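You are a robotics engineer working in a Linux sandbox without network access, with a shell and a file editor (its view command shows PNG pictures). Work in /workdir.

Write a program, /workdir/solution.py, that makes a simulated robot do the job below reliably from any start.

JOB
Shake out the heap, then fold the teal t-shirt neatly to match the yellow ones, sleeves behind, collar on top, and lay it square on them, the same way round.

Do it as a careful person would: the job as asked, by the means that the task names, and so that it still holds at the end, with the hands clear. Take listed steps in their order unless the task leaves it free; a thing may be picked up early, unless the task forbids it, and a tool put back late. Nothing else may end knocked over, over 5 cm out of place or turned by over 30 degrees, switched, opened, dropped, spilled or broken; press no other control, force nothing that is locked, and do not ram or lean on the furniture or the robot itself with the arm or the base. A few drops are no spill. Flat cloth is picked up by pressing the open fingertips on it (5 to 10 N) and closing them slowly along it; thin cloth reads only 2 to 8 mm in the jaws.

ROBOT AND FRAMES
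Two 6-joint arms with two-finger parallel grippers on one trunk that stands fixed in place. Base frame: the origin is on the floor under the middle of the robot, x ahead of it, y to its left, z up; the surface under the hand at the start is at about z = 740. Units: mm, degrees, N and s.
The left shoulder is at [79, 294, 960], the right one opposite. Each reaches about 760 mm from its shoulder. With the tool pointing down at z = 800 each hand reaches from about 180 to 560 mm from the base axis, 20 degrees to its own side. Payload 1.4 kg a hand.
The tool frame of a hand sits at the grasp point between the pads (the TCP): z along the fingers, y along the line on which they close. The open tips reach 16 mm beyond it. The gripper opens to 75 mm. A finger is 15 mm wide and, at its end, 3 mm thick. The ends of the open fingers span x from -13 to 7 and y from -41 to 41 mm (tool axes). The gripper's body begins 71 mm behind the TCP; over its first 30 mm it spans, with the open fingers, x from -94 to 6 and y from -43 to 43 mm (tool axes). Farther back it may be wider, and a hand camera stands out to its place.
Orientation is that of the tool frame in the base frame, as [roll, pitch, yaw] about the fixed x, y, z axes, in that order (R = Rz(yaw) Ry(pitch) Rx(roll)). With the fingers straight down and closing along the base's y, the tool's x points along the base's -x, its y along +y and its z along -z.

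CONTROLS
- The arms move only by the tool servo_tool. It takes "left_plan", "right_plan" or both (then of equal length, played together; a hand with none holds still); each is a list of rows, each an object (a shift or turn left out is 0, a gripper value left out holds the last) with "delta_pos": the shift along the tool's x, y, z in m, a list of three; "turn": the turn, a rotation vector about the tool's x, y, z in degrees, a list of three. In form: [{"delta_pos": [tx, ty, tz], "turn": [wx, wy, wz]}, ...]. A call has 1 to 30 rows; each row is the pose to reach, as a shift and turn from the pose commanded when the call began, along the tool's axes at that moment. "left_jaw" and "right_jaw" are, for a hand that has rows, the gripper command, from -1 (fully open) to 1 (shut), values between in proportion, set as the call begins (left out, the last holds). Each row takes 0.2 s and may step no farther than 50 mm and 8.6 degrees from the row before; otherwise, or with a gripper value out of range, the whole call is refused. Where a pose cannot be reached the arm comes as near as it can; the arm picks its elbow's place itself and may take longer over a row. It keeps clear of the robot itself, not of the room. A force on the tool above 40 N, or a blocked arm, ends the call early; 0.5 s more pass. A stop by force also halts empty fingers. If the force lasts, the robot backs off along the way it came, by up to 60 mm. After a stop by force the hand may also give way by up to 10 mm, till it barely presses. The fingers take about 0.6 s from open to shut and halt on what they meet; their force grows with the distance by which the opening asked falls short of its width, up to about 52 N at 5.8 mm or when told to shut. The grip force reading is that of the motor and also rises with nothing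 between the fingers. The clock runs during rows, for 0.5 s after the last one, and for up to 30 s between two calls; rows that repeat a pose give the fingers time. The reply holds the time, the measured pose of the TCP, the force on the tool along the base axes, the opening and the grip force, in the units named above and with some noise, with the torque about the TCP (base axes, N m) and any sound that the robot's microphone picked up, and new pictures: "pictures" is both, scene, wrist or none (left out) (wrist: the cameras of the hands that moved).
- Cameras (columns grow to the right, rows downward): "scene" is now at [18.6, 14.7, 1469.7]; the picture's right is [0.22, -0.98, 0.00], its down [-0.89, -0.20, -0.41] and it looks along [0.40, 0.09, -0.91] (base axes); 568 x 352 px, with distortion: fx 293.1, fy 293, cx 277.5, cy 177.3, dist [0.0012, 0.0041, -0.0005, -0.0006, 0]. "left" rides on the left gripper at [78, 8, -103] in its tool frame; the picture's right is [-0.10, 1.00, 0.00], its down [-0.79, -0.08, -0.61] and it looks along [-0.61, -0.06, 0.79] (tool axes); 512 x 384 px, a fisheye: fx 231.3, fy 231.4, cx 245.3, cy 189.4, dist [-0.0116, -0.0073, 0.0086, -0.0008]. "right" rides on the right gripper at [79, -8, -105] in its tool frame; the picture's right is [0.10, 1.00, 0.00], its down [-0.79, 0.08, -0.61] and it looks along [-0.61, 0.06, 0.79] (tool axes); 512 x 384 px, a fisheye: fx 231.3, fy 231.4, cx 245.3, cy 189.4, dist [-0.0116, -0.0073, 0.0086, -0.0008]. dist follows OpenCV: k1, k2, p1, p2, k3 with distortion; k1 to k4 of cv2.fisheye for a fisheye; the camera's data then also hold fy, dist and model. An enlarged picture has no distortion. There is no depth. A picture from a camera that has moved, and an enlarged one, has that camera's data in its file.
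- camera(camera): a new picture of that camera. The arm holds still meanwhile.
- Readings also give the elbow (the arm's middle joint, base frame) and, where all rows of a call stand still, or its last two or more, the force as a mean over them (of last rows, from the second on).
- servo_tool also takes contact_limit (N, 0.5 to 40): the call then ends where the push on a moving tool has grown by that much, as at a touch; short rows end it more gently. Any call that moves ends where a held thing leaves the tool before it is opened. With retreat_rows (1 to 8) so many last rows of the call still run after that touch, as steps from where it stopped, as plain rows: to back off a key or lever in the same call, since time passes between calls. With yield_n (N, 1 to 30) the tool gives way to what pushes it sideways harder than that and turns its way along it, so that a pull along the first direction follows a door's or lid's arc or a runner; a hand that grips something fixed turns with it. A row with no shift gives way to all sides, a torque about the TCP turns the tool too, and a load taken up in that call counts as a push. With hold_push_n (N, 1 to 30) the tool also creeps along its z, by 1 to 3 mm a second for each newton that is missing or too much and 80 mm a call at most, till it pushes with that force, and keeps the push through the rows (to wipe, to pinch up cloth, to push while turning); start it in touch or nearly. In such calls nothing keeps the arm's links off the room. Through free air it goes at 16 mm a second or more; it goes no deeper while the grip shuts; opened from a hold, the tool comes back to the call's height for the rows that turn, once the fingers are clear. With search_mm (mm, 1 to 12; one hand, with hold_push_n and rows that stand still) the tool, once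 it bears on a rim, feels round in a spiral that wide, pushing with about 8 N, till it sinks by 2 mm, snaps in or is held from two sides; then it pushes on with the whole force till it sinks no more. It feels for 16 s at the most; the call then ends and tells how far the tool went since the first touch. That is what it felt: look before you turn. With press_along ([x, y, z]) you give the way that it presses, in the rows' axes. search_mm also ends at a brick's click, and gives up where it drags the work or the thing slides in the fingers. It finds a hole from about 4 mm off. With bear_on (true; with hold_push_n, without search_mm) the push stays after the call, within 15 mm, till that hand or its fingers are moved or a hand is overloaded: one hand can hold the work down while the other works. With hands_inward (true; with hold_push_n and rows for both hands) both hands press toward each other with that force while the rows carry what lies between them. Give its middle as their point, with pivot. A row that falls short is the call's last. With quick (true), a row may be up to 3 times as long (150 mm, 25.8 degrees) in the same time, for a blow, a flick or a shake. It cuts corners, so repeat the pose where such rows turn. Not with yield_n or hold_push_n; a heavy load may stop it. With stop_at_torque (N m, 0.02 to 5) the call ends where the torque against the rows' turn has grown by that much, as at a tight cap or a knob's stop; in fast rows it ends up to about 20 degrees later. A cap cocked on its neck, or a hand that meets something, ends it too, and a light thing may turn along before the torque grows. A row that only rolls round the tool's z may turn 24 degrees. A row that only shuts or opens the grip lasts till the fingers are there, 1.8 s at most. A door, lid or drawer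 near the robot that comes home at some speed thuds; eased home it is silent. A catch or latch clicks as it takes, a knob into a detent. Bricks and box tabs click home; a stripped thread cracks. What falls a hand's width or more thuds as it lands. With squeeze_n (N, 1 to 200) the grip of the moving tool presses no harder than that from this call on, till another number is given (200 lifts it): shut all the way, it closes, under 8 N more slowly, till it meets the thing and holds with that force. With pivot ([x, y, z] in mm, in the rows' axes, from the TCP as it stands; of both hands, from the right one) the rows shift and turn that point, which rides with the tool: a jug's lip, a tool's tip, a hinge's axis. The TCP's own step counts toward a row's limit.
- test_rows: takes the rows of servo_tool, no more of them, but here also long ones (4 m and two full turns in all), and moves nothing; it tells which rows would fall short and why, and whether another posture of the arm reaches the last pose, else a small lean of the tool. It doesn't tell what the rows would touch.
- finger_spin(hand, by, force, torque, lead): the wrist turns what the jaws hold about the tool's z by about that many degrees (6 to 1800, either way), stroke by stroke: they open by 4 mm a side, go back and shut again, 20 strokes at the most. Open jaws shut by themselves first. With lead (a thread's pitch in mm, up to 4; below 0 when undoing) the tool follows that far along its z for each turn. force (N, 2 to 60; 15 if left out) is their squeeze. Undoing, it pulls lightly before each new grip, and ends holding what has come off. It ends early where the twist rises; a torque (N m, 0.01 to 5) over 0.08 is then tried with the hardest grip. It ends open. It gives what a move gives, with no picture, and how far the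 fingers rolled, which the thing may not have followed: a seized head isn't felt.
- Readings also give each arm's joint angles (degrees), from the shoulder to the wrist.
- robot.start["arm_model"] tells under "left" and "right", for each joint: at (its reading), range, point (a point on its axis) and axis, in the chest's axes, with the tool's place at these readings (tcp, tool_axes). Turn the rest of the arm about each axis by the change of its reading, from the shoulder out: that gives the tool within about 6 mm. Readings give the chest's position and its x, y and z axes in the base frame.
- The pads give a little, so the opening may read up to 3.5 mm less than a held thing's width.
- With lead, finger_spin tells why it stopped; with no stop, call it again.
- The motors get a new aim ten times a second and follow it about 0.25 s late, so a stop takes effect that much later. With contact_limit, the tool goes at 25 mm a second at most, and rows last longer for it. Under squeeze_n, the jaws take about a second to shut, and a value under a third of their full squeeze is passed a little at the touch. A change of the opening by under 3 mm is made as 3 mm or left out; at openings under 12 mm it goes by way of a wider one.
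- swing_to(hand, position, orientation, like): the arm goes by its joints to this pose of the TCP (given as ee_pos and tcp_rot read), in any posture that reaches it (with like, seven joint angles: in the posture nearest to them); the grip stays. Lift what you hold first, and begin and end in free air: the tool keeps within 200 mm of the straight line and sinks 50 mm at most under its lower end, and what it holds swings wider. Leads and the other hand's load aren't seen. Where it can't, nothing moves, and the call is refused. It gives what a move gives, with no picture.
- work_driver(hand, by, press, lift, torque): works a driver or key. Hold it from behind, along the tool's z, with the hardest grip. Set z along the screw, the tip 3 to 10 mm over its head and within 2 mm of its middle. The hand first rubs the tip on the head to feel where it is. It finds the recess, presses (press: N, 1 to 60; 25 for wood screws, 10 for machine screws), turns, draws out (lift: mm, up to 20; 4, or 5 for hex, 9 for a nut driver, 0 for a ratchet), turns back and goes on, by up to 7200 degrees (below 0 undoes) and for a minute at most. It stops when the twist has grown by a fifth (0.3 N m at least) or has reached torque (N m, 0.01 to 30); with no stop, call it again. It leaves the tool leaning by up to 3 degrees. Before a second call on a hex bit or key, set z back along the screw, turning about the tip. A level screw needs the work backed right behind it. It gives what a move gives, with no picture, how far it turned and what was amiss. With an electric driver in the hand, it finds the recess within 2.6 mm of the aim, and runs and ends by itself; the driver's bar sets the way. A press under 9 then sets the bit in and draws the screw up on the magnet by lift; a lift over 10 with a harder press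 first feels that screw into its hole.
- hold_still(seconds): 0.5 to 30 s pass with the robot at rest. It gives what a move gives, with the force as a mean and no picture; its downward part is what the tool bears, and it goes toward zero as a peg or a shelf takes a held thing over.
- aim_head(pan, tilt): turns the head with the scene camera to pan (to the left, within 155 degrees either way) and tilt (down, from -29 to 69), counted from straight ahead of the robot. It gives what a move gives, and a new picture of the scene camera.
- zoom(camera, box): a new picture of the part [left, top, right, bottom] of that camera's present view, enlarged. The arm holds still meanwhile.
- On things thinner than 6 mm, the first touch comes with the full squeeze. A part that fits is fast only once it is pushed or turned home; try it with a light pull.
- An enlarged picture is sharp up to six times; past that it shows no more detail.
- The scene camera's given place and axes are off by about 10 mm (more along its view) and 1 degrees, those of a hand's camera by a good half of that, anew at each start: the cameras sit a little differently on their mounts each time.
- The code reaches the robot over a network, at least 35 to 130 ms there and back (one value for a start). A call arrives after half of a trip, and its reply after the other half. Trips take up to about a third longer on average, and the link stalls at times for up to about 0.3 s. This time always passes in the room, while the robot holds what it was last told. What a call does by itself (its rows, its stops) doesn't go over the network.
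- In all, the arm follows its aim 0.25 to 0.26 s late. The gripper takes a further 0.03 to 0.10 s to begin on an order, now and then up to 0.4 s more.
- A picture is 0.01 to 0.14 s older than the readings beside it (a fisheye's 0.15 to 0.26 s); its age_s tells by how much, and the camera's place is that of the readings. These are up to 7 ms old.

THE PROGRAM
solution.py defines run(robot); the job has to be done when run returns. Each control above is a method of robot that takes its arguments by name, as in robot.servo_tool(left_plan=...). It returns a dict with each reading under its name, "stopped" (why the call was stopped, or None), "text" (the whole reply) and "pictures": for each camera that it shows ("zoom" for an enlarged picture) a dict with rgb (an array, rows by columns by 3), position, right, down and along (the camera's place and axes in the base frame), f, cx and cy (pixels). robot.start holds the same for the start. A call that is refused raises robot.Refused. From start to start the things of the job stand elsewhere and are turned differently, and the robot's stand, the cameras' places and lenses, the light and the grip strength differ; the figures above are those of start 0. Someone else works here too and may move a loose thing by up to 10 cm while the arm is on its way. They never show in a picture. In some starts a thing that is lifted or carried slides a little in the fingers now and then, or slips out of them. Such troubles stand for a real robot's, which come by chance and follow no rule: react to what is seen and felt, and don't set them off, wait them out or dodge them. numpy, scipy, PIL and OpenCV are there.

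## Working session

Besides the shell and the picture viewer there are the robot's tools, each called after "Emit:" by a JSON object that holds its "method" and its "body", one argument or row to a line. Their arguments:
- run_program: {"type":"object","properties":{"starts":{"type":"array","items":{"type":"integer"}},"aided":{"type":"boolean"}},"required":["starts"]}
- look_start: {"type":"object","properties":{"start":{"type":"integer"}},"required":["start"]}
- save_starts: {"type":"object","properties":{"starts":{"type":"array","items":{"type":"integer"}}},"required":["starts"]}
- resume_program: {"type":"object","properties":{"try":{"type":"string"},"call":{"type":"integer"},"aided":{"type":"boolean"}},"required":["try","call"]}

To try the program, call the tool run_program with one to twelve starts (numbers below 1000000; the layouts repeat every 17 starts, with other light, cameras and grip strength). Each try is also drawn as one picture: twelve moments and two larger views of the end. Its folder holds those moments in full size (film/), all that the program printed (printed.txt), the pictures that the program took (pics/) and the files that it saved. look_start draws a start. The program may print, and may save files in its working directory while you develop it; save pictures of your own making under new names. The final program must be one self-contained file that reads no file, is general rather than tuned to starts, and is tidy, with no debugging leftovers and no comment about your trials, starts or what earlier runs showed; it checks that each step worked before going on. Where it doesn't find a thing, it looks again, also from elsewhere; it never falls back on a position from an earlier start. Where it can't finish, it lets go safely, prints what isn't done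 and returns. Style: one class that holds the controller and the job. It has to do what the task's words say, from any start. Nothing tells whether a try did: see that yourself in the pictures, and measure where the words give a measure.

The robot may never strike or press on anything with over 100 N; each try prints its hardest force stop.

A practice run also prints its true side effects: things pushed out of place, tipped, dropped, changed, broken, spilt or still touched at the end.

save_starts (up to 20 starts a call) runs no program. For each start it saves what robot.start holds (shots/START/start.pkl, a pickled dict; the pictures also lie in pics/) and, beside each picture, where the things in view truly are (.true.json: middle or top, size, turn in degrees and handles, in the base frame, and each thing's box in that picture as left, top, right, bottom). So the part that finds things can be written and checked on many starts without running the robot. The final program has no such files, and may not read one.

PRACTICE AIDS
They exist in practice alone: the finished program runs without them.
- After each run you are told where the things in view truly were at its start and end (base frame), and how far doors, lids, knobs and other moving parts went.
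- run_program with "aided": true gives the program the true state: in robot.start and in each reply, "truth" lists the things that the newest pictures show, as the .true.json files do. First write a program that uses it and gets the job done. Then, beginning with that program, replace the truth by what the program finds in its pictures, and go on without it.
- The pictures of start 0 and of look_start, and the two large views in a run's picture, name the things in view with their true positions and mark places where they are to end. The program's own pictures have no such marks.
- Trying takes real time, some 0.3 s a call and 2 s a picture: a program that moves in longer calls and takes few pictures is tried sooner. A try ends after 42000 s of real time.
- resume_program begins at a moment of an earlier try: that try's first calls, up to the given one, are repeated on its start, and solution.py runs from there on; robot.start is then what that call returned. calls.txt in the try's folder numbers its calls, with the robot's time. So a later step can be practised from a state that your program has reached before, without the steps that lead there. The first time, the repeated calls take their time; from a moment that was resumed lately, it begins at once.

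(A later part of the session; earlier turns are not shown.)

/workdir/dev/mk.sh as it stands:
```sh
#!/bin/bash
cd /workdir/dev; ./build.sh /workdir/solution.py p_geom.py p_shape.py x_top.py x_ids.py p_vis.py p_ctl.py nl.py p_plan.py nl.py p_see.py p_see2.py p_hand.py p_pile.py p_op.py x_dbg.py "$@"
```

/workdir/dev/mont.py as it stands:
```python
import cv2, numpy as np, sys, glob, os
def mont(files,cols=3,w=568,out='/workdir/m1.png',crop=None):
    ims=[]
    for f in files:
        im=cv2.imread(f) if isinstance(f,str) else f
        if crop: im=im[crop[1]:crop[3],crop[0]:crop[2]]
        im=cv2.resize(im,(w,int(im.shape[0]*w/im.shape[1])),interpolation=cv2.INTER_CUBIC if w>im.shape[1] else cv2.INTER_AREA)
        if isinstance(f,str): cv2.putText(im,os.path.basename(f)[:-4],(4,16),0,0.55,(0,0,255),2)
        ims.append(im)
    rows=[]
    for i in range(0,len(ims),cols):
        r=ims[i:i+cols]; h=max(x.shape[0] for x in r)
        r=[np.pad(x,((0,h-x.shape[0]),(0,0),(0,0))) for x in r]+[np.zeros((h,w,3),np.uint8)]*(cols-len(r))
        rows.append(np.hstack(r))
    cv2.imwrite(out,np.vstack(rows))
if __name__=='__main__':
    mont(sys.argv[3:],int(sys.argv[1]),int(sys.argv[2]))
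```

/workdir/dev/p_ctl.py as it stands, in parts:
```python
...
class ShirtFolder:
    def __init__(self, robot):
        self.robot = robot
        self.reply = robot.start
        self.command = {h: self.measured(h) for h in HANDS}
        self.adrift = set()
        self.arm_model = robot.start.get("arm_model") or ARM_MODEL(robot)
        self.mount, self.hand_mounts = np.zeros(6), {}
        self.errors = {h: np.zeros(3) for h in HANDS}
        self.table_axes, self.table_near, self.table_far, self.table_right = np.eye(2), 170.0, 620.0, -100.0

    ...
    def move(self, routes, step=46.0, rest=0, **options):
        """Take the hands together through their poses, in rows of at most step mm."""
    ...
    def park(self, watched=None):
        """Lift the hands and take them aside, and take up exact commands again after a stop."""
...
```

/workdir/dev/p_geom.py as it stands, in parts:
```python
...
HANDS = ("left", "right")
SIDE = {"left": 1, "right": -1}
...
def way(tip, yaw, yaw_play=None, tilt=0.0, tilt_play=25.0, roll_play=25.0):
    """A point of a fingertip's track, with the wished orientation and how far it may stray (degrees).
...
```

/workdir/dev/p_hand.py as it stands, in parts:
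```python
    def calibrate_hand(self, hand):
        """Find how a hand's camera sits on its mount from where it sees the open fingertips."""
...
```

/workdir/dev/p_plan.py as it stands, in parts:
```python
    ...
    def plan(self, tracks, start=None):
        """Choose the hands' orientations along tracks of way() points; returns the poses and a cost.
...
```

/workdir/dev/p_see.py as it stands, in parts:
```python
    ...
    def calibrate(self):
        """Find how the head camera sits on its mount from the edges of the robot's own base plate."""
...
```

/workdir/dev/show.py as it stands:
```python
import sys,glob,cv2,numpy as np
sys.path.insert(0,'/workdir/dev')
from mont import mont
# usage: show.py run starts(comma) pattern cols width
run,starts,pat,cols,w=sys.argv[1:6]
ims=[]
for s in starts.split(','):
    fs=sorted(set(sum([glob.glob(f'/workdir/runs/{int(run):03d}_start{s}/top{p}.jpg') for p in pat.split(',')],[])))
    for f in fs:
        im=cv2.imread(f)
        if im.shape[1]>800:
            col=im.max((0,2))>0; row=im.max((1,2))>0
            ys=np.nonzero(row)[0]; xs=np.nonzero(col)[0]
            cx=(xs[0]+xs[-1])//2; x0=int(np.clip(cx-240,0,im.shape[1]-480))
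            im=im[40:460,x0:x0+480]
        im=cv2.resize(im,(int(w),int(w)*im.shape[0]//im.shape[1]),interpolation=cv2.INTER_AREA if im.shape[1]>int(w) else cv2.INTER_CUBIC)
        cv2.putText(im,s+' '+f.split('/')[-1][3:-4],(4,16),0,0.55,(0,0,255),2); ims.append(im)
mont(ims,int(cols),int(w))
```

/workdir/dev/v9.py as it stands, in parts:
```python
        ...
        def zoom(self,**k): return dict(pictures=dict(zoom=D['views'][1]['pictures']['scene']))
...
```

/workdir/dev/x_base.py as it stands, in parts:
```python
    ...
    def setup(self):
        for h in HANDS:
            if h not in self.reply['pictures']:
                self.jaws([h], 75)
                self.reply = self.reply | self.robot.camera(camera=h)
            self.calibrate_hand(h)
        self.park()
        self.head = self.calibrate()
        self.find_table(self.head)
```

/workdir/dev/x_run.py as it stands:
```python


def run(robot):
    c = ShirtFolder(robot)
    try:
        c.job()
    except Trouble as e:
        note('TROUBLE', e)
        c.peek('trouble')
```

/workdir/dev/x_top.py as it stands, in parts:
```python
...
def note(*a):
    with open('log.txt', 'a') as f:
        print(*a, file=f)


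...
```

View /workdir/m1.png

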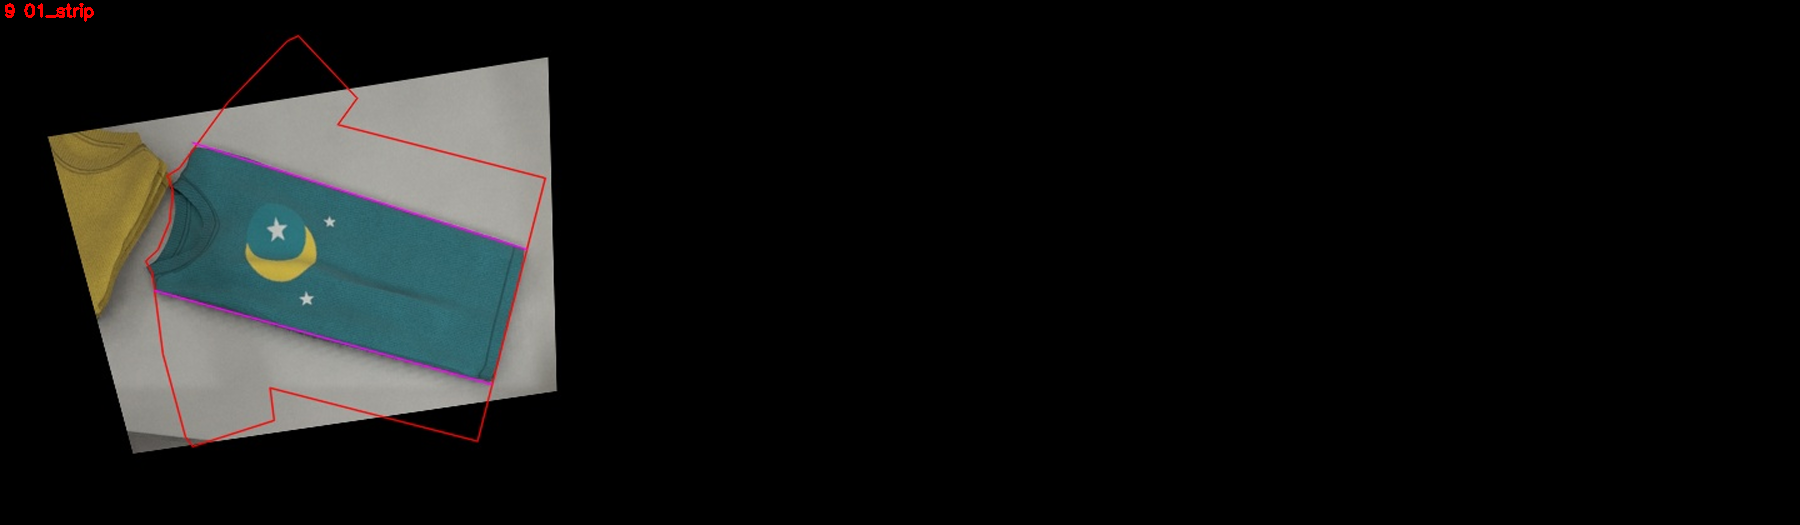

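```bash
cd /workdir/dev; python3 - <<'E'
s=open('x_base.py').read()
a=s.index("        for h in HANDS:\n            if h not in self.reply['pictures']"); b=s.index("        self.park()\n        self.head = self.calibrate()")
s=s[:a]+'''        if self.reply['time'] > 1:
            self.move(self.plan({h: [way((310, 330 * SIDE[h], 980), 0, 20), way((330, 150 * SIDE[h], 980), 0, 5)] for h in HANDS})[0], opening=75, rest=2, pictures='wrist')
        for h in HANDS:
            self.calibrate_hand(h)
        note('mounts', self.hand_mounts)
'''+s[b:]
open('x_base.py','w').write(s)
s=open('p_ctl.py').read().replace("np.zeros(6), {}","np.zeros(6), {h: np.zeros(6) for h in HANDS}"); open('p_ctl.py','w').write(s)
E
./mk.sh x_base.py x_e7.py x_run.py
```

```text
(no output)
```

Emit:
{"method": "resume_program", "body": {
  "try": "runs/010_start9",
  "call": 50,
  "aided": true
}}

```text
start 9: the program ran to its end; ended at 138 s after 25 calls; force stops 0; side effects: none; picture: runs/013_start9/film.png
truly, at the start (base frame, mm): teal t-shirt middle [451.0, -39.0, 742.0], its own corners (two of the hem, then the upper outer ends) [[243.0, 156.0, 742.0], [200.0, -174.0, 742.0], [532.0, -304.0, 743.0], [598.0, 196.0, 743.0]], the middle of its top edge [652.0, -65.0, 742.0], 100% lying open; folded yellow t-shirt middle [499.0, 355.0, 771.0], turned -112.0 degrees; folded yellow t-shirt middle [508.0, 354.0, 750.0], turned -115.0 degrees
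truly, at the end (base frame, mm): teal t-shirt middle [366.0, 60.0, 755.0], its own corners (two of the hem, then the upper outer ends) [[405.0, 152.0, 744.0], [424.0, -9.0, 744.0], [465.0, 19.0, 741.0], [406.0, 132.0, 751.0]], the middle of its top edge [488.0, 93.0, 742.0], 36% lying open; tea towel middle [89.0, 612.0, 913.0], its own corners [[242.0, 480.0, 911.0], [240.0, 485.0, 913.0], [234.0, 484.0, 914.0], [229.0, 485.0, 916.0]], 27% lying open; folded yellow t-shirt middle [499.0, 355.0, 771.0], turned -112.0 degrees; folded yellow t-shirt middle [508.0, 354.0, 750.0], turned -115.0 degrees; blender speed dial middle [173.0, 823.0, 995.0], turned to 0.0 degrees (shut 0.0, open 120.0); washing basket middle [576.0, 742.0, 782.0], turned -96.0 degrees
truly, parts that move: blender speed dial turns from 0 (shut) to 120 (open) degrees: 0 at the start, 0 to 0 on the way, 0 at the end
```

```bash
cd /workdir; R=$(ls -d runs/013*); grep -v truth $R/log.txt | cut -c1-250; python3 dev/show.py 13 9 '0[2-9]*' 4 450
```

```text
mounts {'left': array([ 0.1, -0. , -0.3, -2. , -5.2,  5.5]), 'right': array([ 0.1, -0. ,  0.2, -1.1, -2.8, -8.9])}
LOOK strip [440.   31.8  75.6  -2.1  -2.1] {1: array([95.2, 86.3]), -1: array([ 75.9, 100.9])} gaps 1.4 -10.0 4.0 area 75172
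plan 31 {'left': ['76/-5/0', '76/-5/0', '76/-5/0', '76/-5/-10', '45/5/-10', '15/15/-10', '15/10/0', '15/5/0', '15/0/0', '15/0/0', '15/0/0'], 'right': ['76/20/0', '76/25/0', '76/30/0', '76/40/0', '45/40/0', '15/45/0', '15/35/0', '15/25/0', '15/20/0', 
  aim l (array([ 2.3, -1.5, -5.2]), array([-4.6, -5.4, -3.3])) (np.float64(0.7185929648241206), 199)
  aim r (array([ 1.1, -1.8, -1.7]), array([ 1.9, -0.3, -0.8])) (np.float64(0.6), 160)
 low t=117.5 real=56 | l p=[361  52 762] d=[-20  -8  14] F=[-5  1  1] w=39.7 | r p=[511  13 762] d=[-16  14  17] F=[-13  -7   1] w=40.0
 press t=119.0 real=72 | l p=[361  53 749] d=[ -4 -21  36] F=[-6  2 14] w=39.7 | r p=[507  12 744] d=[-1 26 58] F=[-10  -6  12] w=40.0
 shut t=120.2 real=100 | l p=[373  47 749] d=[  8 -26  37] F=[-2  2 12] w=2.2 | r p=[504  17 745] d=[-4 30 59] F=[-11  -6  12] w=3.2
   off {'left': array([10.3, -2.2,  3.2]), 'right': array([-6.4,  4.8,  2.4])}
at3 t=124.1 real=167 | l p=[354  44 991] d=[-11  -5   1] F=[ 0  0 -2] w=2.2 | r p=[494  23 975] d=[-13  10 -11] F=[-1  1 -2] w=3.2
at7 t=127.4 real=220 | l p=[407 144 897] d=[-16  -7   2] F=[ 8 -2  0] w=2.2 | r p=[447  19 889] d=[-16   8  -3] F=[8 7 1] w=3.2
end t=129.8 real=260 | l p=[264 106 768] d=[-15  -6   8] F=[ 3 -2 -2] w=2.2 | r p=[299 -18 764] d=[-18  11   7] F=[ 4  4 -2] w=3.2
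LOOK half [279.6  48.2  14.6  -5.   -2.6] {1: array([ 12.2, 152.7]), -1: array([ 29. , 177.7]), 0: array([169.9, 199.9])} gaps 4.1 -18.0 4.0 area 53289
pile [(np.float64(-0.14), -22, np.float64(0.088)), (np.float64(-0.14), -22, np.float64(0.088)), (np.float64(0.29), 154, np.float64(0.007)), (np.float64(0.29), 154, np.float64(0.007))]
PILE [497.9 348.7 -22.3] 0.8742857142857143 [{'name': 'folded yellow t-shirt', 'centre': [499.0, 355.0, 771.0], 'size': [189.0, 229.0, 21.0], 'yaw': -112.0, 'tilt': 0, 'foot_top_z': [761.0, 782.0]}]
```

View /workdir/m1.png

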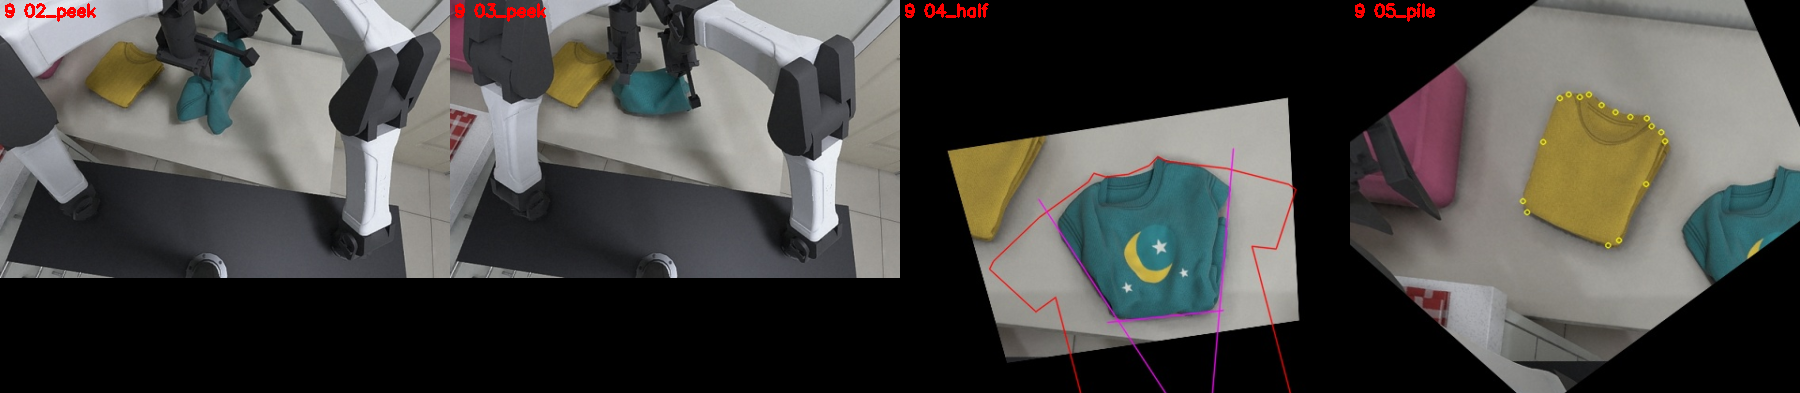

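```bash
cd /workdir; ls runs/013_start9/film runs/013_start9/pics | tr '\n' ' '; python3 - <<'E'
import cv2,sys,glob
sys.path.insert(0,'dev')
from mont import mont
z=sorted(glob.glob('runs/013_start9/pics/*zoom.png'))
a=cv2.imread(z[1])[20:230,180:400]; b=cv2.imread(z[2])[20:230,150:370]
mont([a,b,z[3]],3,600)
E
```

```text
runs/013_start9/film: 00_93s.png 01_99s.png 02_104s.png 03_106s.png 04_107s.png 05_109s.png 06_124s.png 07_131s.png 08_135s.png 09_137s.png 10_138s.png 11_138s.png  runs/013_start9/pics: 066_left.json 066_left.png 066_right.json 066_right.png 069_scene.json 069_scene.png 070_scene.json 070_scene.png 071_scene.json 071_scene.png 072_scene.json 072_scene.png 073_zoom.json 073_zoom.png 074_left.json 074_left.png 074_right.json 074_right.png 083_zoom.json 083_zoom.png 085_zoom.json 085_zoom.png 090_scene.json 090_scene.png 091_zoom.json 091_zoom.png 092_scene.json 092_scene.png 093_scene.json 093_scene.png 094_zoom.json 094_zoom.png 
```

View /workdir/m1.png

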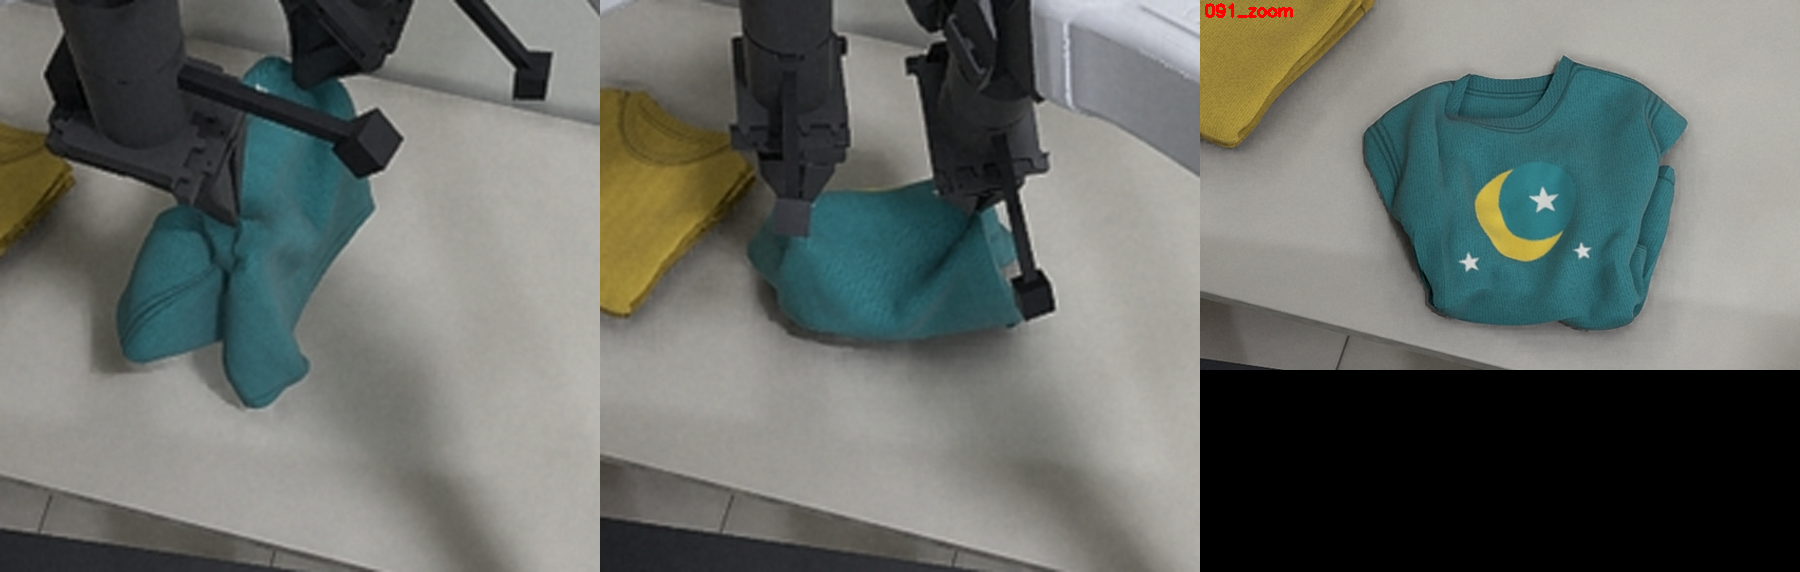

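```bash
cd /workdir/dev; ls; wc -l p_*.py x_*.py; cat p_geom.py p_shape.py p_vis.py
```

```text
a1.py
a2.py
build.sh
cal1.py
cal2.py
calib_true.pkl
col.py
e1.py
e2.py
e3.py
flat_mean.png
kin.py
lib0.py
lib1.py
mk.sh
mont.py
nl.py
p_ctl.py
p_geom.py
p_hand.py
p_op.py
p_pile.py
p_plan.py
p_see.py
p_see2.py
p_shape.py
p_vis.py
s1.py
show.py
t.py
v1.py
v2.py
v3.py
v4.py
v5.py
v6.py
v7.py
v8.py
v9.py
vis.py
x_base.py
x_dbg.py
x_e4.py
x_e5.py
x_e6.py
x_e7.py
x_ids.py
x_run.py
x_top.py
  115 p_ctl.py
   93 p_geom.py
   61 p_hand.py
   89 p_op.py
   58 p_pile.py
   74 p_plan.py
   76 p_see.py
   83 p_see2.py
   54 p_shape.py
   41 p_vis.py
   45 x_base.py
   32 x_dbg.py
   70 x_e4.py
   65 x_e5.py
   79 x_e6.py
   22 x_e7.py
    5 x_ids.py
    9 x_run.py
   20 x_top.py
 1091 total
import re

import cv2
import numpy as np
from scipy import ndimage
from scipy.optimize import least_squares
from scipy.spatial.transform import Rotation

HANDS = ("left", "right")
SIDE = {"left": 1, "right": -1}
OTHER = {"left": "right", "right": "left"}
TABLE = 740.0
UP = np.array([0.0, 0.0, 1.0])

# The robot's own build (mm): fingertip in the tool frame, base plate, arm links.
TIP = np.array([-3.0, 0.0, 16.0])
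PLATE_BACK, PLATE_FRONT, PLATE_HALF, PLATE_TOP = -78.6, 163.6, 434.1, 856.5
UPPER_ARM, FOREARM, ELBOW_SET, WRIST_LINK = 264.0, 245.0, 60.0, 74.0
JOINT_GIVE = 1 / np.array([80e3, 80e3, 80e3, 40e3, 30e3, 30e3])  # radians per N mm
HAND_BALLS = np.array(
    [[-44, 0, -115, 32], [78, 0, -103, 22], [44, 0, -116, 12], [0, -22, 0, 6], [0, 22, 0, 6],
     [-28, -25, -40, 12], [-28, 25, -40, 12]]
    + [[x, y, -88, 18] for x in (-76, -44, -12) for y in (-28, 28)], float)
RADII = np.r_[[42] * 3, [33] * 7, [36] * 2, HAND_BALLS[:, 3]]
YAWS, TILTS, ROLLS = np.arange(-180, 180, 10.0), np.arange(-40, 91, 5.0), np.arange(-50, 51, 10.0)


def unit(angle):
    return np.array([np.cos(np.radians(angle)), np.sin(np.radians(angle))])


def heading(vector):
    return float(np.degrees(np.arctan2(vector[1], vector[0])))


def wrap(angle, period=360.0):
    return (angle + period / 2) % period - period / 2


def at(xy, height):
    """The point that lies so high over the table."""
    return np.array([xy[0], xy[1], TABLE + height], float)


def orient(yaw=0.0, tilt=0.0, roll=0.0):
    """Fingers down, their tips leaning by tilt toward yaw. Without roll they close level."""
    angles = np.stack(np.broadcast_arrays(yaw, -np.asarray(tilt, float), roll), -1)
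    return Rotation.from_euler("ZYX", angles, degrees=True).as_matrix() @ np.diag([-1.0, 1.0, -1.0])


def posture(hand, tip, rot):
    """For many hand orientations: the room left to the joints' ends, and balls that cover the arm."""
    tcp, x, z = tip - rot @ TIP, rot[..., 0], rot[..., 2]
    base = np.array([60.0, 300.0 * SIDE[hand], 960.0])
    wrist = tcp - 44.0 * x - 166.3 * z
    radius = np.linalg.norm((wrist - base)[:, :2], axis=1)
    out = (wrist - base) * [1, 1, 0] / radius[:, None]

    def link(angle):
        return out * np.sin(angle)[:, None] + UP * np.cos(angle)[:, None]

    pitch = np.arctan2((z * out).sum(1), z[:, 2]) % (2 * np.pi)
    fourth = wrist - WRIST_LINK * link(pitch)
    shoulder = base + 20.0 * out
    ahead, height = ((fourth - shoulder) * out).sum(1), fourth[:, 2] - base[2]
    span, fore = np.hypot(ahead, height), np.hypot(FOREARM, ELBOW_SET)
    bend = np.arccos(np.clip((span**2 - UPPER_ARM**2 - fore**2) / (2 * UPPER_ARM * fore), -1, 1))
    q2 = np.arctan2(ahead, height) - np.arctan2(fore * np.sin(bend), UPPER_ARM + fore * np.cos(bend))
    q3 = bend + np.arctan2(ELBOW_SET, FOREARM)
    q5 = np.arcsin(np.clip((z * np.cross(UP, out)).sum(1), -1, 1))
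    under = link(pitch + np.pi / 2)
    q6 = np.arctan2((np.cross(under, x) * z).sum(1), (under * x).sum(1))
    joints = np.degrees([q2, q3, pitch - q2 - q3, q5, q6])
    room = np.min([(UPPER_ARM + fore - 3 - span) / 2, 100 - np.abs(joints[0] - 15), 172 - joints[1],
                   87 - np.abs(joints[2]), 82 - np.abs(joints[3]), 115 - np.abs(joints[4])], axis=0)
    elbow = shoulder + UPPER_ARM * link(q2) + ELBOW_SET * link(q2 + q3 - np.pi / 2)
    balls = [shoulder + (elbow - shoulder) * s for s in (0.5, 0.75, 1.0)]
    balls += [elbow + (fourth - elbow) * s for s in np.linspace(0.15, 1, 7)]
    balls += [wrist, wrist - 60.0 * under]
    on_hand = tcp[:, None] + np.einsum("nij,kj->nki", rot, HAND_BALLS[:, :3])
    return room, np.concatenate([np.stack(balls, 1), on_hand], 1)


def way(tip, yaw, yaw_play=None, tilt=0.0, tilt_play=25.0, roll_play=25.0):
    """A point of a fingertip's track, with the wished orientation and how far it may stray (degrees).

    yaw is the direction of the ridge of cloth between the fingers, either way round.
    """
    def wish(yaws, tilts, rolls):
        cost = ((tilts - tilt) / tilt_play) ** 2 + (rolls / roll_play) ** 2
        return cost if yaw_play is None else cost + (wrap(yaws, 180) / yaw_play) ** 2

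    return np.asarray(tip, float), yaw, wish


# The t-shirt's pattern (mm): u runs from the hem to the collar, v across it.
HALF_PATTERN = np.array([[0, 166.5], [262.6, 166.6], [247.8, 203.9], [336.7, 259.9], [348.1, 250.5], [400.2, 159.1],
                         [437.5, 66.2], [449, 54.3], [437.9, 36.8], [432.6, 0]])
PATTERN = np.vstack([HALF_PATTERN, HALF_PATTERN[-2::-1] * [1, -1]])
PRINT = np.array([[279.6, 17.2], [300.7, -23.7], [245.0, 54.3], [243.0, -53.7]])  # the moon and the stars
LENGTH, MIDDLE = 430.0, np.array([215.0, 0.0])
# The outline of a folded t-shirt on the pile, about its middle, and the pile's height.
HALF_PILE = np.array([[-114, 70], [-100, 83], [0, 89], [75, 91], [86, 80], [89, 62], [98, 50], [90, 25], [88, 0]], float)
PILE, PILE_HEIGHT = np.vstack([HALF_PILE, HALF_PILE[-2::-1] * [1, -1]]), 40.0
CELL = 1.5
MAP_X, MAP_Y = np.arange(100, 820, CELL), np.arange(-480, 800, CELL)
MAP = np.stack(np.meshgrid(MAP_X, MAP_Y, indexing="ij"), -1)


def axes_of(angle):
    return np.stack([unit(angle), unit(angle + 90)], 1)


def to_base(pose, points):
    """Pattern coordinates to the base frame. A pose is x and y of the middle, the heading and two stretches (%)."""
    return (np.asarray(points, float) - MIDDLE) * (1 + pose[3:] / 100) @ axes_of(pose[2]).T + pose[:2]


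def to_pattern(pose, points):
    return (np.asarray(points, float) - pose[:2]) @ axes_of(pose[2]) / (1 + pose[3:] / 100) + MIDDLE


def outside(polygon, points):
    """How far points lie outside a clockwise polygon; below zero inside."""
    edges = np.roll(polygon, -1, 0) - polygon
    offsets = points[:, None] - polygon
    share = np.clip((offsets * edges).sum(-1) / (edges * edges).sum(-1), 0, 1)
    distance = np.linalg.norm(offsets - share[..., None] * edges, axis=-1).min(1)
    above = offsets[..., 1] > 0
    cross = edges[:, 0] * offsets[..., 1] - edges[:, 1] * offsets[..., 0]
    crossings = (above != np.roll(above, -1, 1)) & ((cross > 0) == above)
    return np.where(crossings.sum(1) % 2, -distance, distance)


def largest(mask):
    count, labels, stats, _ = cv2.connectedComponentsWithStats(mask.astype(np.uint8))
    return labels == 1 + stats[1:, cv2.CC_STAT_AREA].argmax() if count > 1 else np.zeros(mask.shape, bool)


def teal(rgb):
    colour = cv2.GaussianBlur(rgb.astype(np.float32), (0, 0), 0.7) + 4
    return ((colour[..., 1] + colour[..., 2]) / 2 - colour[..., 0]) / colour.mean(-1) > 0.35


def yellow(rgb):
    red, green, blue = np.moveaxis(cv2.GaussianBlur(rgb.astype(np.float32), (0, 0), 0.7) + 4, -1, 0)
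    return (green > 1.7 * blue) & (red > green) & (red < 1.7 * green) & (red > 40)


class View:
    """A picture with its camera's geometry; mount is the camera's error on its mount (degrees, mm)."""

    def __init__(self, picture, mount=np.zeros(6)):
        self.picture, self.rgb = picture, picture["rgb"]
        axes = np.stack([picture["right"], picture["down"], picture["along"]], 1)
        self.position = picture["position"] + axes @ mount[3:]
        self.axes = axes @ Rotation.from_rotvec(mount[:3], degrees=True).as_matrix()

    def project(self, points):
        c = self.picture
        x, y, z = np.moveaxis((np.asarray(points, float) - self.position) @ self.axes, -1, 0)
        k = c.get("dist")
        if c.get("model") == "fisheye":
            r = np.hypot(x, y) + 1e-9
            t = np.arctan2(r, z)
            gain = t * np.polyval([k[3], k[2], k[1], k[0], 1], t * t) / r
            x, y = x * gain, y * gain
        else:
            x, y = x / np.maximum(z, 1), y / np.maximum(z, 1)
            if k is not None:
                r = np.minimum(x * x + y * y, 4)
                gain = np.polyval([k[4], k[1], k[0], 1], r)
                x, y = (x * gain + 2 * k[2] * x * y + k[3] * (r + 2 * x * x),
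                        y * gain + 2 * k[3] * x * y + k[2] * (r + 2 * y * y))
        return np.stack([c["f"] * x + c["cx"], c.get("fy", c["f"]) * y + c["cy"]], -1)

    def sample(self, points):
        """The colours seen at a grid of points; black outside the picture."""
        pixels = self.project(points).astype(np.float32)
        return cv2.remap(self.rgb, pixels[..., 0], pixels[..., 1], cv2.INTER_LINEAR)

    def rays(self, pixels):
        """The directions, in the camera's own axes, in which a fisheye sees these pixels."""
        c, angles = self.picture, np.linspace(0, 1.5, 150)
        flat = (pixels - np.array([c["cx"], c["cy"]])) / [c["f"], c["fy"]]
        radius = np.linalg.norm(flat, axis=1) + 1e-9
        angle = np.interp(radius, angles * np.polyval([*c["dist"][::-1], 1], angles**2), angles)
        return np.c_[flat * (np.sin(angle) / radius)[:, None], np.cos(angle)]
```

```bash
cd /workdir/dev; cat p_ctl.py p_plan.py p_op.py
```

```text
class Trouble(Exception):
    """A step did not go as planned."""


class ShirtFolder:
    def __init__(self, robot):
        self.robot = robot
        self.reply = robot.start
        self.command = {h: self.measured(h) for h in HANDS}
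        self.adrift = set()
        self.arm_model = robot.start.get("arm_model") or ARM_MODEL(robot)
        self.mount, self.hand_mounts = np.zeros(6), {h: np.zeros(6) for h in HANDS}
        self.errors = {h: np.zeros(3) for h in HANDS}
        self.table_axes, self.table_near, self.table_far, self.table_right = np.eye(2), 170.0, 620.0, -100.0

    # ------------------------------------------------------------------ motion

    def measured(self, hand):
        rot = Rotation.from_euler("xyz", self.reply[hand + "_tcp_rot"], degrees=True).as_matrix()
        return np.array(self.reply[hand + "_ee_pos"], float) + rot @ TIP, rot

    def rows(self, hand, poses):
        tip, rot = self.command[hand]
        return [{"delta_pos": (rot.T @ (p - r @ TIP - tip + rot @ TIP) / 1000).tolist(),
                 "turn": Rotation.from_matrix(rot.T @ r).as_rotvec(degrees=True).tolist()} for p, r in poses]

    def play(self, paths, opening=None, **options):
        """Send one pose a row; raises Trouble where an arm was stopped or fell well short."""
        done, count = 0, len(next(iter(paths.values())))
        while done < count:
            call, last = dict(options), min(done + 30, count)
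            for hand, poses in paths.items():
                call[hand + "_plan"] = self.rows(hand, poses[done:last])
                width = opening.get(hand) if isinstance(opening, dict) else opening
                if width is not None:
                    call[hand + "_jaw"] = 1 - width / 37.5
            self.reply = self.robot.servo_tool(**call)
            short = re.findall(r"out of reach.*?row (\d+).*?short by ([\d.]+) mm and ([\d.]+) deg", self.reply["text"])
            if self.reply["stopped"] or "out of reach" in self.reply["text"]:
                self.adrift.update(paths)
                note('SHORT', self.reply["stopped"], [l for l in self.reply["text"].splitlines() if 'reach' in l])
                if self.reply["stopped"] or not short or max(float(v) for found in short for v in found[1:]) > 6:
                    self.command.update({h: self.measured(h) for h in paths})
                    raise Trouble(self.reply["stopped"] or "a hand could not reach its place")
                last = done + int(short[0][0])
            self.command.update({h: poses[last - 1] for h, poses in paths.items()})
            done = last

    def move(self, routes, step=46.0, rest=0, **options):
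        """Take the hands together through their poses, in rows of at most step mm."""
        limit = 24.0 if options.get("quick") else 8.2
        paths, last = {h: [] for h in routes}, {h: self.command[h] for h in routes}
        for goals in zip(*routes.values()):
            goals = dict(zip(routes, goals))
            turns = {h: Rotation.from_matrix(goals[h][1] @ last[h][1].T).as_rotvec() for h in routes}
            count = 1
            for hand in routes:
                angle = np.linalg.norm(turns[hand])
                reach = np.linalg.norm(goals[hand][0] - last[hand][0]) + 16.5 * angle
                count = max(count, int(np.ceil(max(reach / step, np.degrees(angle) / limit))))
            for hand in routes:
                tip, rot = last[hand]
                paths[hand] += [(tip + (goals[hand][0] - tip) * s, Rotation.from_rotvec(turns[hand] * s).as_matrix() @ rot)
                                for s in np.arange(1, count + 1) / count]
            last = goals
        self.play({h: paths[h] + [last[h]] * rest for h in routes}, **options)

    def jaws(self, hands, opening):
        self.play({h: [self.command[h]] for h in hands}, opening)

    def holds(self, hand):
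        return 1.4 < self.reply[hand + "_width"] < 25

    def resting_place(self, hand, watched=None):
        """Where the hand waits: aside, or wherever its arm hides the least of a watched spot from the head."""
        places = [np.array([310.0, 490.0 * SIDE[hand], 970.0])]
        if watched is None or hand == "right":
            return places[0]
        places += [np.array([x, y, z], float) for x, y, z in ((250, 570, 980), (350, 200, 990), (330, 80, 990), (280, -20, 960))]
        eye = self.head.position

        def in_sight(place):
            balls = posture(hand, place, orient(heading(place - [60, 300, 0]), 15)[None])[1][0]
            scale = (eye[2] - TABLE - PILE_HEIGHT) / (eye[2] - balls[:, 2])
            shadows = eye[:2] + (balls[:, :2] - eye[:2]) * scale[:, None]
            return np.maximum(170 - np.linalg.norm(shadows - watched, axis=1) + RADII * scale, 0).sum()

        return min(places, key=in_sight)

    def rest_track(self, hand, tip, yaw, watched=None):
        """From tip out to the hand's resting place."""
        home = self.resting_place(hand, watched)
        middle = np.r_[max((tip[0] + home[0]) / 2, 280), (tip[1] + home[1]) / 2, max(tip[2], 920)]
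        return [way(middle, yaw, tilt=15), way(home, yaw, tilt=15)]

    def park(self, watched=None):
        """Lift the hands and take them aside, and take up exact commands again after a stop."""
        tracks = {}
        for hand in HANDS:
            tip = self.command[hand][0]
            tracks[hand] = self.rest_track(hand, tip, 0, watched)
            if np.linalg.norm(tracks[hand][-1][0] - tip) < 25:
                del tracks[hand]
                continue
            lifted = np.r_[max(tip[0], 215), tip[1], max(tip[2], min(tip[2] + 100, 900))]
            tracks[hand].insert(0, way(lifted, 0))
        if tracks:
            self.move(self.plan(tracks)[0])
        for hand in sorted(self.adrift):
            tip, rot = self.command[hand]
            angles = Rotation.from_matrix(rot).as_euler("xyz", degrees=True)
            self.reply = self.robot.swing_to(hand=hand, position=(tip - rot @ TIP).tolist(), orientation=angles.tolist())
            self.adrift.discard(hand)
    # ------------------------------------------------------------------ planning

    def clearance(self, balls):
        """How far each posture keeps from the table, the wall, the side counter and the robot's base."""
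        hand, radii = balls[:, 10:], RADII[10:]
        x, y, z = hand[..., 0], hand[..., 1], hand[..., 2]
        plate = np.hypot(np.maximum(x - PLATE_FRONT, 0), np.maximum(np.abs(z - PLATE_TOP + 8) - 8, 0))
        column = np.hypot(np.hypot(x - 60, np.abs(y) - 300), np.maximum(z - 980, 0)) - 68
        depth = balls[..., :2] @ self.table_axes[:, 0]
        counter = np.max([depth[:, 10:] - self.table_near, 380 - y, z - 925], axis=0)
        floor = np.where(radii > 15, z - TABLE, np.inf)
        near = (np.min([plate, column, counter, floor], axis=0) - radii).min(1)
        return np.minimum(near, (self.table_far + 5 - depth - RADII).min(1))

    def plan(self, tracks, start=None):
        """Choose the hands' orientations along tracks of way() points; returns the poses and a cost.

        A dynamic programme over a grid of orientations keeps each hand near its wishes, within
        reach and clear of the room; the hands are planned in turn to keep clear of each other.
        """
        start = self.command if start is None else start
        grid = np.stack(np.meshgrid(YAWS, TILTS, ROLLS, indexing="ij"), -1)
        shape, grid = grid.shape[:3], grid.reshape(-1, 3)
        rots = orient(*grid.T)
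        steps = [(wrap(YAWS[:, None] - YAWS) / 14) ** 2, ((TILTS[:, None] - TILTS) / 14) ** 2,
                 ((ROLLS[:, None] - ROLLS) / 14) ** 2]
        layers = {}
        for hand, track in tracks.items():
            layers[hand] = []
            for tip, yaw, wish in track:
                keep = np.nonzero(wish(*grid.T) < 60)[0]
                rot = Rotation.from_euler("z", yaw, degrees=True).as_matrix() @ rots[keep]
                room, balls = posture(hand, tip, rot)
                cost = wish(*grid[keep].T) + 20 * np.maximum(2 - room, 0) + 0.3 * np.maximum(7 - room, 0)
                if not layers[hand] and hand in start:
                    turn = np.arccos(np.clip(((rot * start[hand][1]).sum((1, 2)) - 1) / 2, -1, 1))
                    cost += (np.degrees(turn) / 20) ** 2
                good = cost < cost.min() + 120
                keep, rot, balls, cost = keep[good], rot[good], balls[good], cost[good]
                cost += 4 * np.maximum(10 - self.clearance(balls), 0)
                layers[hand].append((keep, rot, balls.astype(np.float32), cost))

        def solve(hand, others, margin):
            total, history = np.zeros(shape), []
            for (keep, _, balls, cost), other in zip(layers[hand], others):
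                for axis, step in enumerate(steps):
                    total = np.moveaxis((np.moveaxis(total, axis, -1)[..., None] + step).min(-2), -1, axis)
                here = total.ravel()[keep] + cost
                live = np.nonzero(here < here.min() + 150)[0]
                if other is not None:
                    flat = balls[live].reshape(-1, 3)
                    square = (flat**2).sum(1)[:, None] + (other**2).sum(1) - 2 * flat @ other.T
                    gap = (np.sqrt(np.maximum(square, 0)) - RADII).min(1).reshape(len(live), -1) - RADII
                    here[live] += margin * np.maximum(16 - gap.min(1), 0)
                total = np.full(shape, 1e9)
                total.ravel()[keep[live]] = here[live]
                history.append(total.ravel())
            picks = [history[-1].argmin()]
            for earlier in history[-2::-1]:
                i, j, k = np.unravel_index(picks[0], shape)
                picks.insert(0, (earlier + (steps[0][i][:, None, None] + steps[1][j][:, None] + steps[2][k]).ravel()).argmin())
            return [np.searchsorted(layer[0], p) for layer, p in zip(layers[hand], picks)], history[-1].min()

        count = len(next(iter(tracks.values())))
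        bodies = {h: [None] * count for h in HANDS}
        for hand in set(start) - set(tracks):
            bodies[hand] = [posture(hand, start[hand][0], start[hand][1][None])[1][0]] * count
        picks, costs = {}, {}
        for margin in (0.1, 0.6, 3.0) if len(tracks) > 1 else (3.0,):
            for hand in tracks:
                picks[hand], costs[hand] = solve(hand, bodies[OTHER[hand]], margin)
                bodies[hand] = [layer[2][i] for layer, i in zip(layers[hand], picks[hand])]
        poses = {h: [(point[0], layer[1][i]) for point, layer, i in zip(tracks[h], layers[h], picks[h])] for h in tracks}
        return poses, sum(costs.values())

    # ------------------------------------------------------------------ handling cloth

    def give(self, hand, force):
        """The shift and turn that must be commanded beyond a touch for the soft arm to press so hard on the table."""
        model, tip = self.arm_model[hand], self.measured(hand)[0]
        rot, origin, columns = np.eye(3), np.array(self.reply["chest position"], float), []
        for before, now, point, axis in zip(model["at"], self.reply[hand + "_joint angles"], model["point"], model["axis"]):
            if any(axis):
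                columns.append(np.r_[np.cross(rot @ axis, tip - origin - rot @ point), rot @ axis])
                turn = Rotation.from_rotvec(np.multiply(axis, now - before), degrees=True).as_matrix()
                origin, rot = origin + rot @ (point - turn @ point), rot @ turn
        jacobian = np.array(columns).T
        motion = jacobian @ (JOINT_GIVE * jacobian[2] * -force)
        return motion[:3], Rotation.from_rotvec(motion[3:]).as_matrix()

    def plan_grip(self, tracks, start=None):
        """Plan to reach the first point of each track, follow the track and draw back."""
        whole = {}
        for hand, track in tracks.items():
            (first, yaw, wish), (last, last_yaw, _) = track[0], track[-1]
            over = np.r_[max(first[0], 215), first[1], first[2] + 100]
            middle = (self.command[hand][0] + over) / 2
            middle[0], middle[2] = max(middle[0], 260), max(middle[2], 900)
            clear = np.r_[max(last[0], 215), last[1], last[2] + 70]
            whole[hand] = [way(middle, yaw, tilt=10), way(over, yaw), (first + 40 * UP, yaw, wish), *track, way(clear, last_yaw),
                           *self.rest_track(hand, clear, last_yaw)]
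        return self.plan(whole, start)

    def take_aim(self, goals, height):
        """From just above their goals, see where the hands truly are; returns the goals as the arms will read them."""
        aims = {}
        for hand, (tip, rot) in goals.items():
            seen = self.locate(hand, height)
            note('  aim', hand[0], None if seen is None else (seen[0], Rotation.from_matrix(rot.T @ seen[1] @ rot).as_rotvec(degrees=True)), self.quality)
            if seen is not None:
                self.errors[hand] = seen[0]
                slope = (seen[1] @ self.measured(hand)[1])[2, 1]
                across = np.cross(rot[:, 1], UP)
                level = Rotation.from_rotvec(across * np.clip(rot[2, 1] - slope, -0.07, 0.07)).as_matrix() @ rot
                if posture(hand, tip, level[None])[0][0] > 1:
                    rot = level
            aims[hand] = tip - self.errors[hand], rot
        return aims

    def pinch(self, aims, opening, force=9.0):
        """Press the open fingertips on the cloth and close them along it; a hand that misses tries again."""
        for attempt in range(3):
            for rise in (10.0, 2.0):
                self.move({h: [(tip + rise * UP + (self.command[h][0] - self.measured(h)[0]) * [1, 1, 0], rot)]
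                           for h, (tip, rot) in aims.items()}, step=25, opening=opening + 8 * attempt)
            self.log(' low', aims)
            press = {}
            for hand, (tip, rot) in aims.items():
                shift, turn = self.give(hand, force + 3 * attempt)
                lag = np.clip(self.measured(hand)[0][2] - tip[2] - 2, 0, 20)
                press[hand] = [(self.command[hand][0] - lag * UP + shift, turn @ rot)]
            self.move(press, step=20)
            self.log(' press', aims)
            self.jaws(aims, 0)
            self.log(' shut', aims)
            note('   off', {h: self.measured(h)[0] - aims[h][0] for h in aims})
            self.move({h: [(tip + 2 * UP, rot)] for h, (tip, rot) in aims.items()}, step=25)
            aims = {h: aim for h, aim in aims.items() if not self.holds(h)}
            if not aims:
                return
            self.move({h: [(tip + 25 * UP, rot)] for h, (tip, rot) in aims.items()}, opening=opening + 8 * attempt + 8)
        raise Trouble("the fingers closed on nothing")

    def handle(self, tracks, opening=30.0, step=30.0, peeks=(), release=45.0, height=2.0, force=9.0, watched=None):
        """Pinch the cloth at the first point of each track, lead it along, let go and park."""
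        poses, cost = self.plan_grip(tracks)
        note('plan', round(cost), {h: [ang(r) for p, r in poses[h][3:-3]] for h in poses})
        self.move({h: p[:3] for h, p in poses.items()}, opening=opening, rest=2, pictures="wrist")
        poses = {h: p[1:] for h, p in poses.items()}
        self.pinch(self.take_aim({h: p[2] for h, p in poses.items()}, height), opening, force)
        poses = {h: [(tip - self.errors[h], rot) for tip, rot in p[:-2]] + p[-2:] for h, p in poses.items()}
        first = 3
        for k in peeks:
            self.move({h: p[first:k + 3] for h, p in poses.items()}, step=step)
            first = k + 3
            self.log('at%d' % k, poses)
            self.peek('peek')
        if first < len(next(iter(poses.values()))) - 3:
            self.move({h: p[first:-3] for h, p in poses.items()}, step=step)
        self.log('end', poses)
        self.jaws(poses, release)
        self.move({h: p[-3:None if watched is None else -2] for h, p in poses.items()})
        self.park(watched)
```

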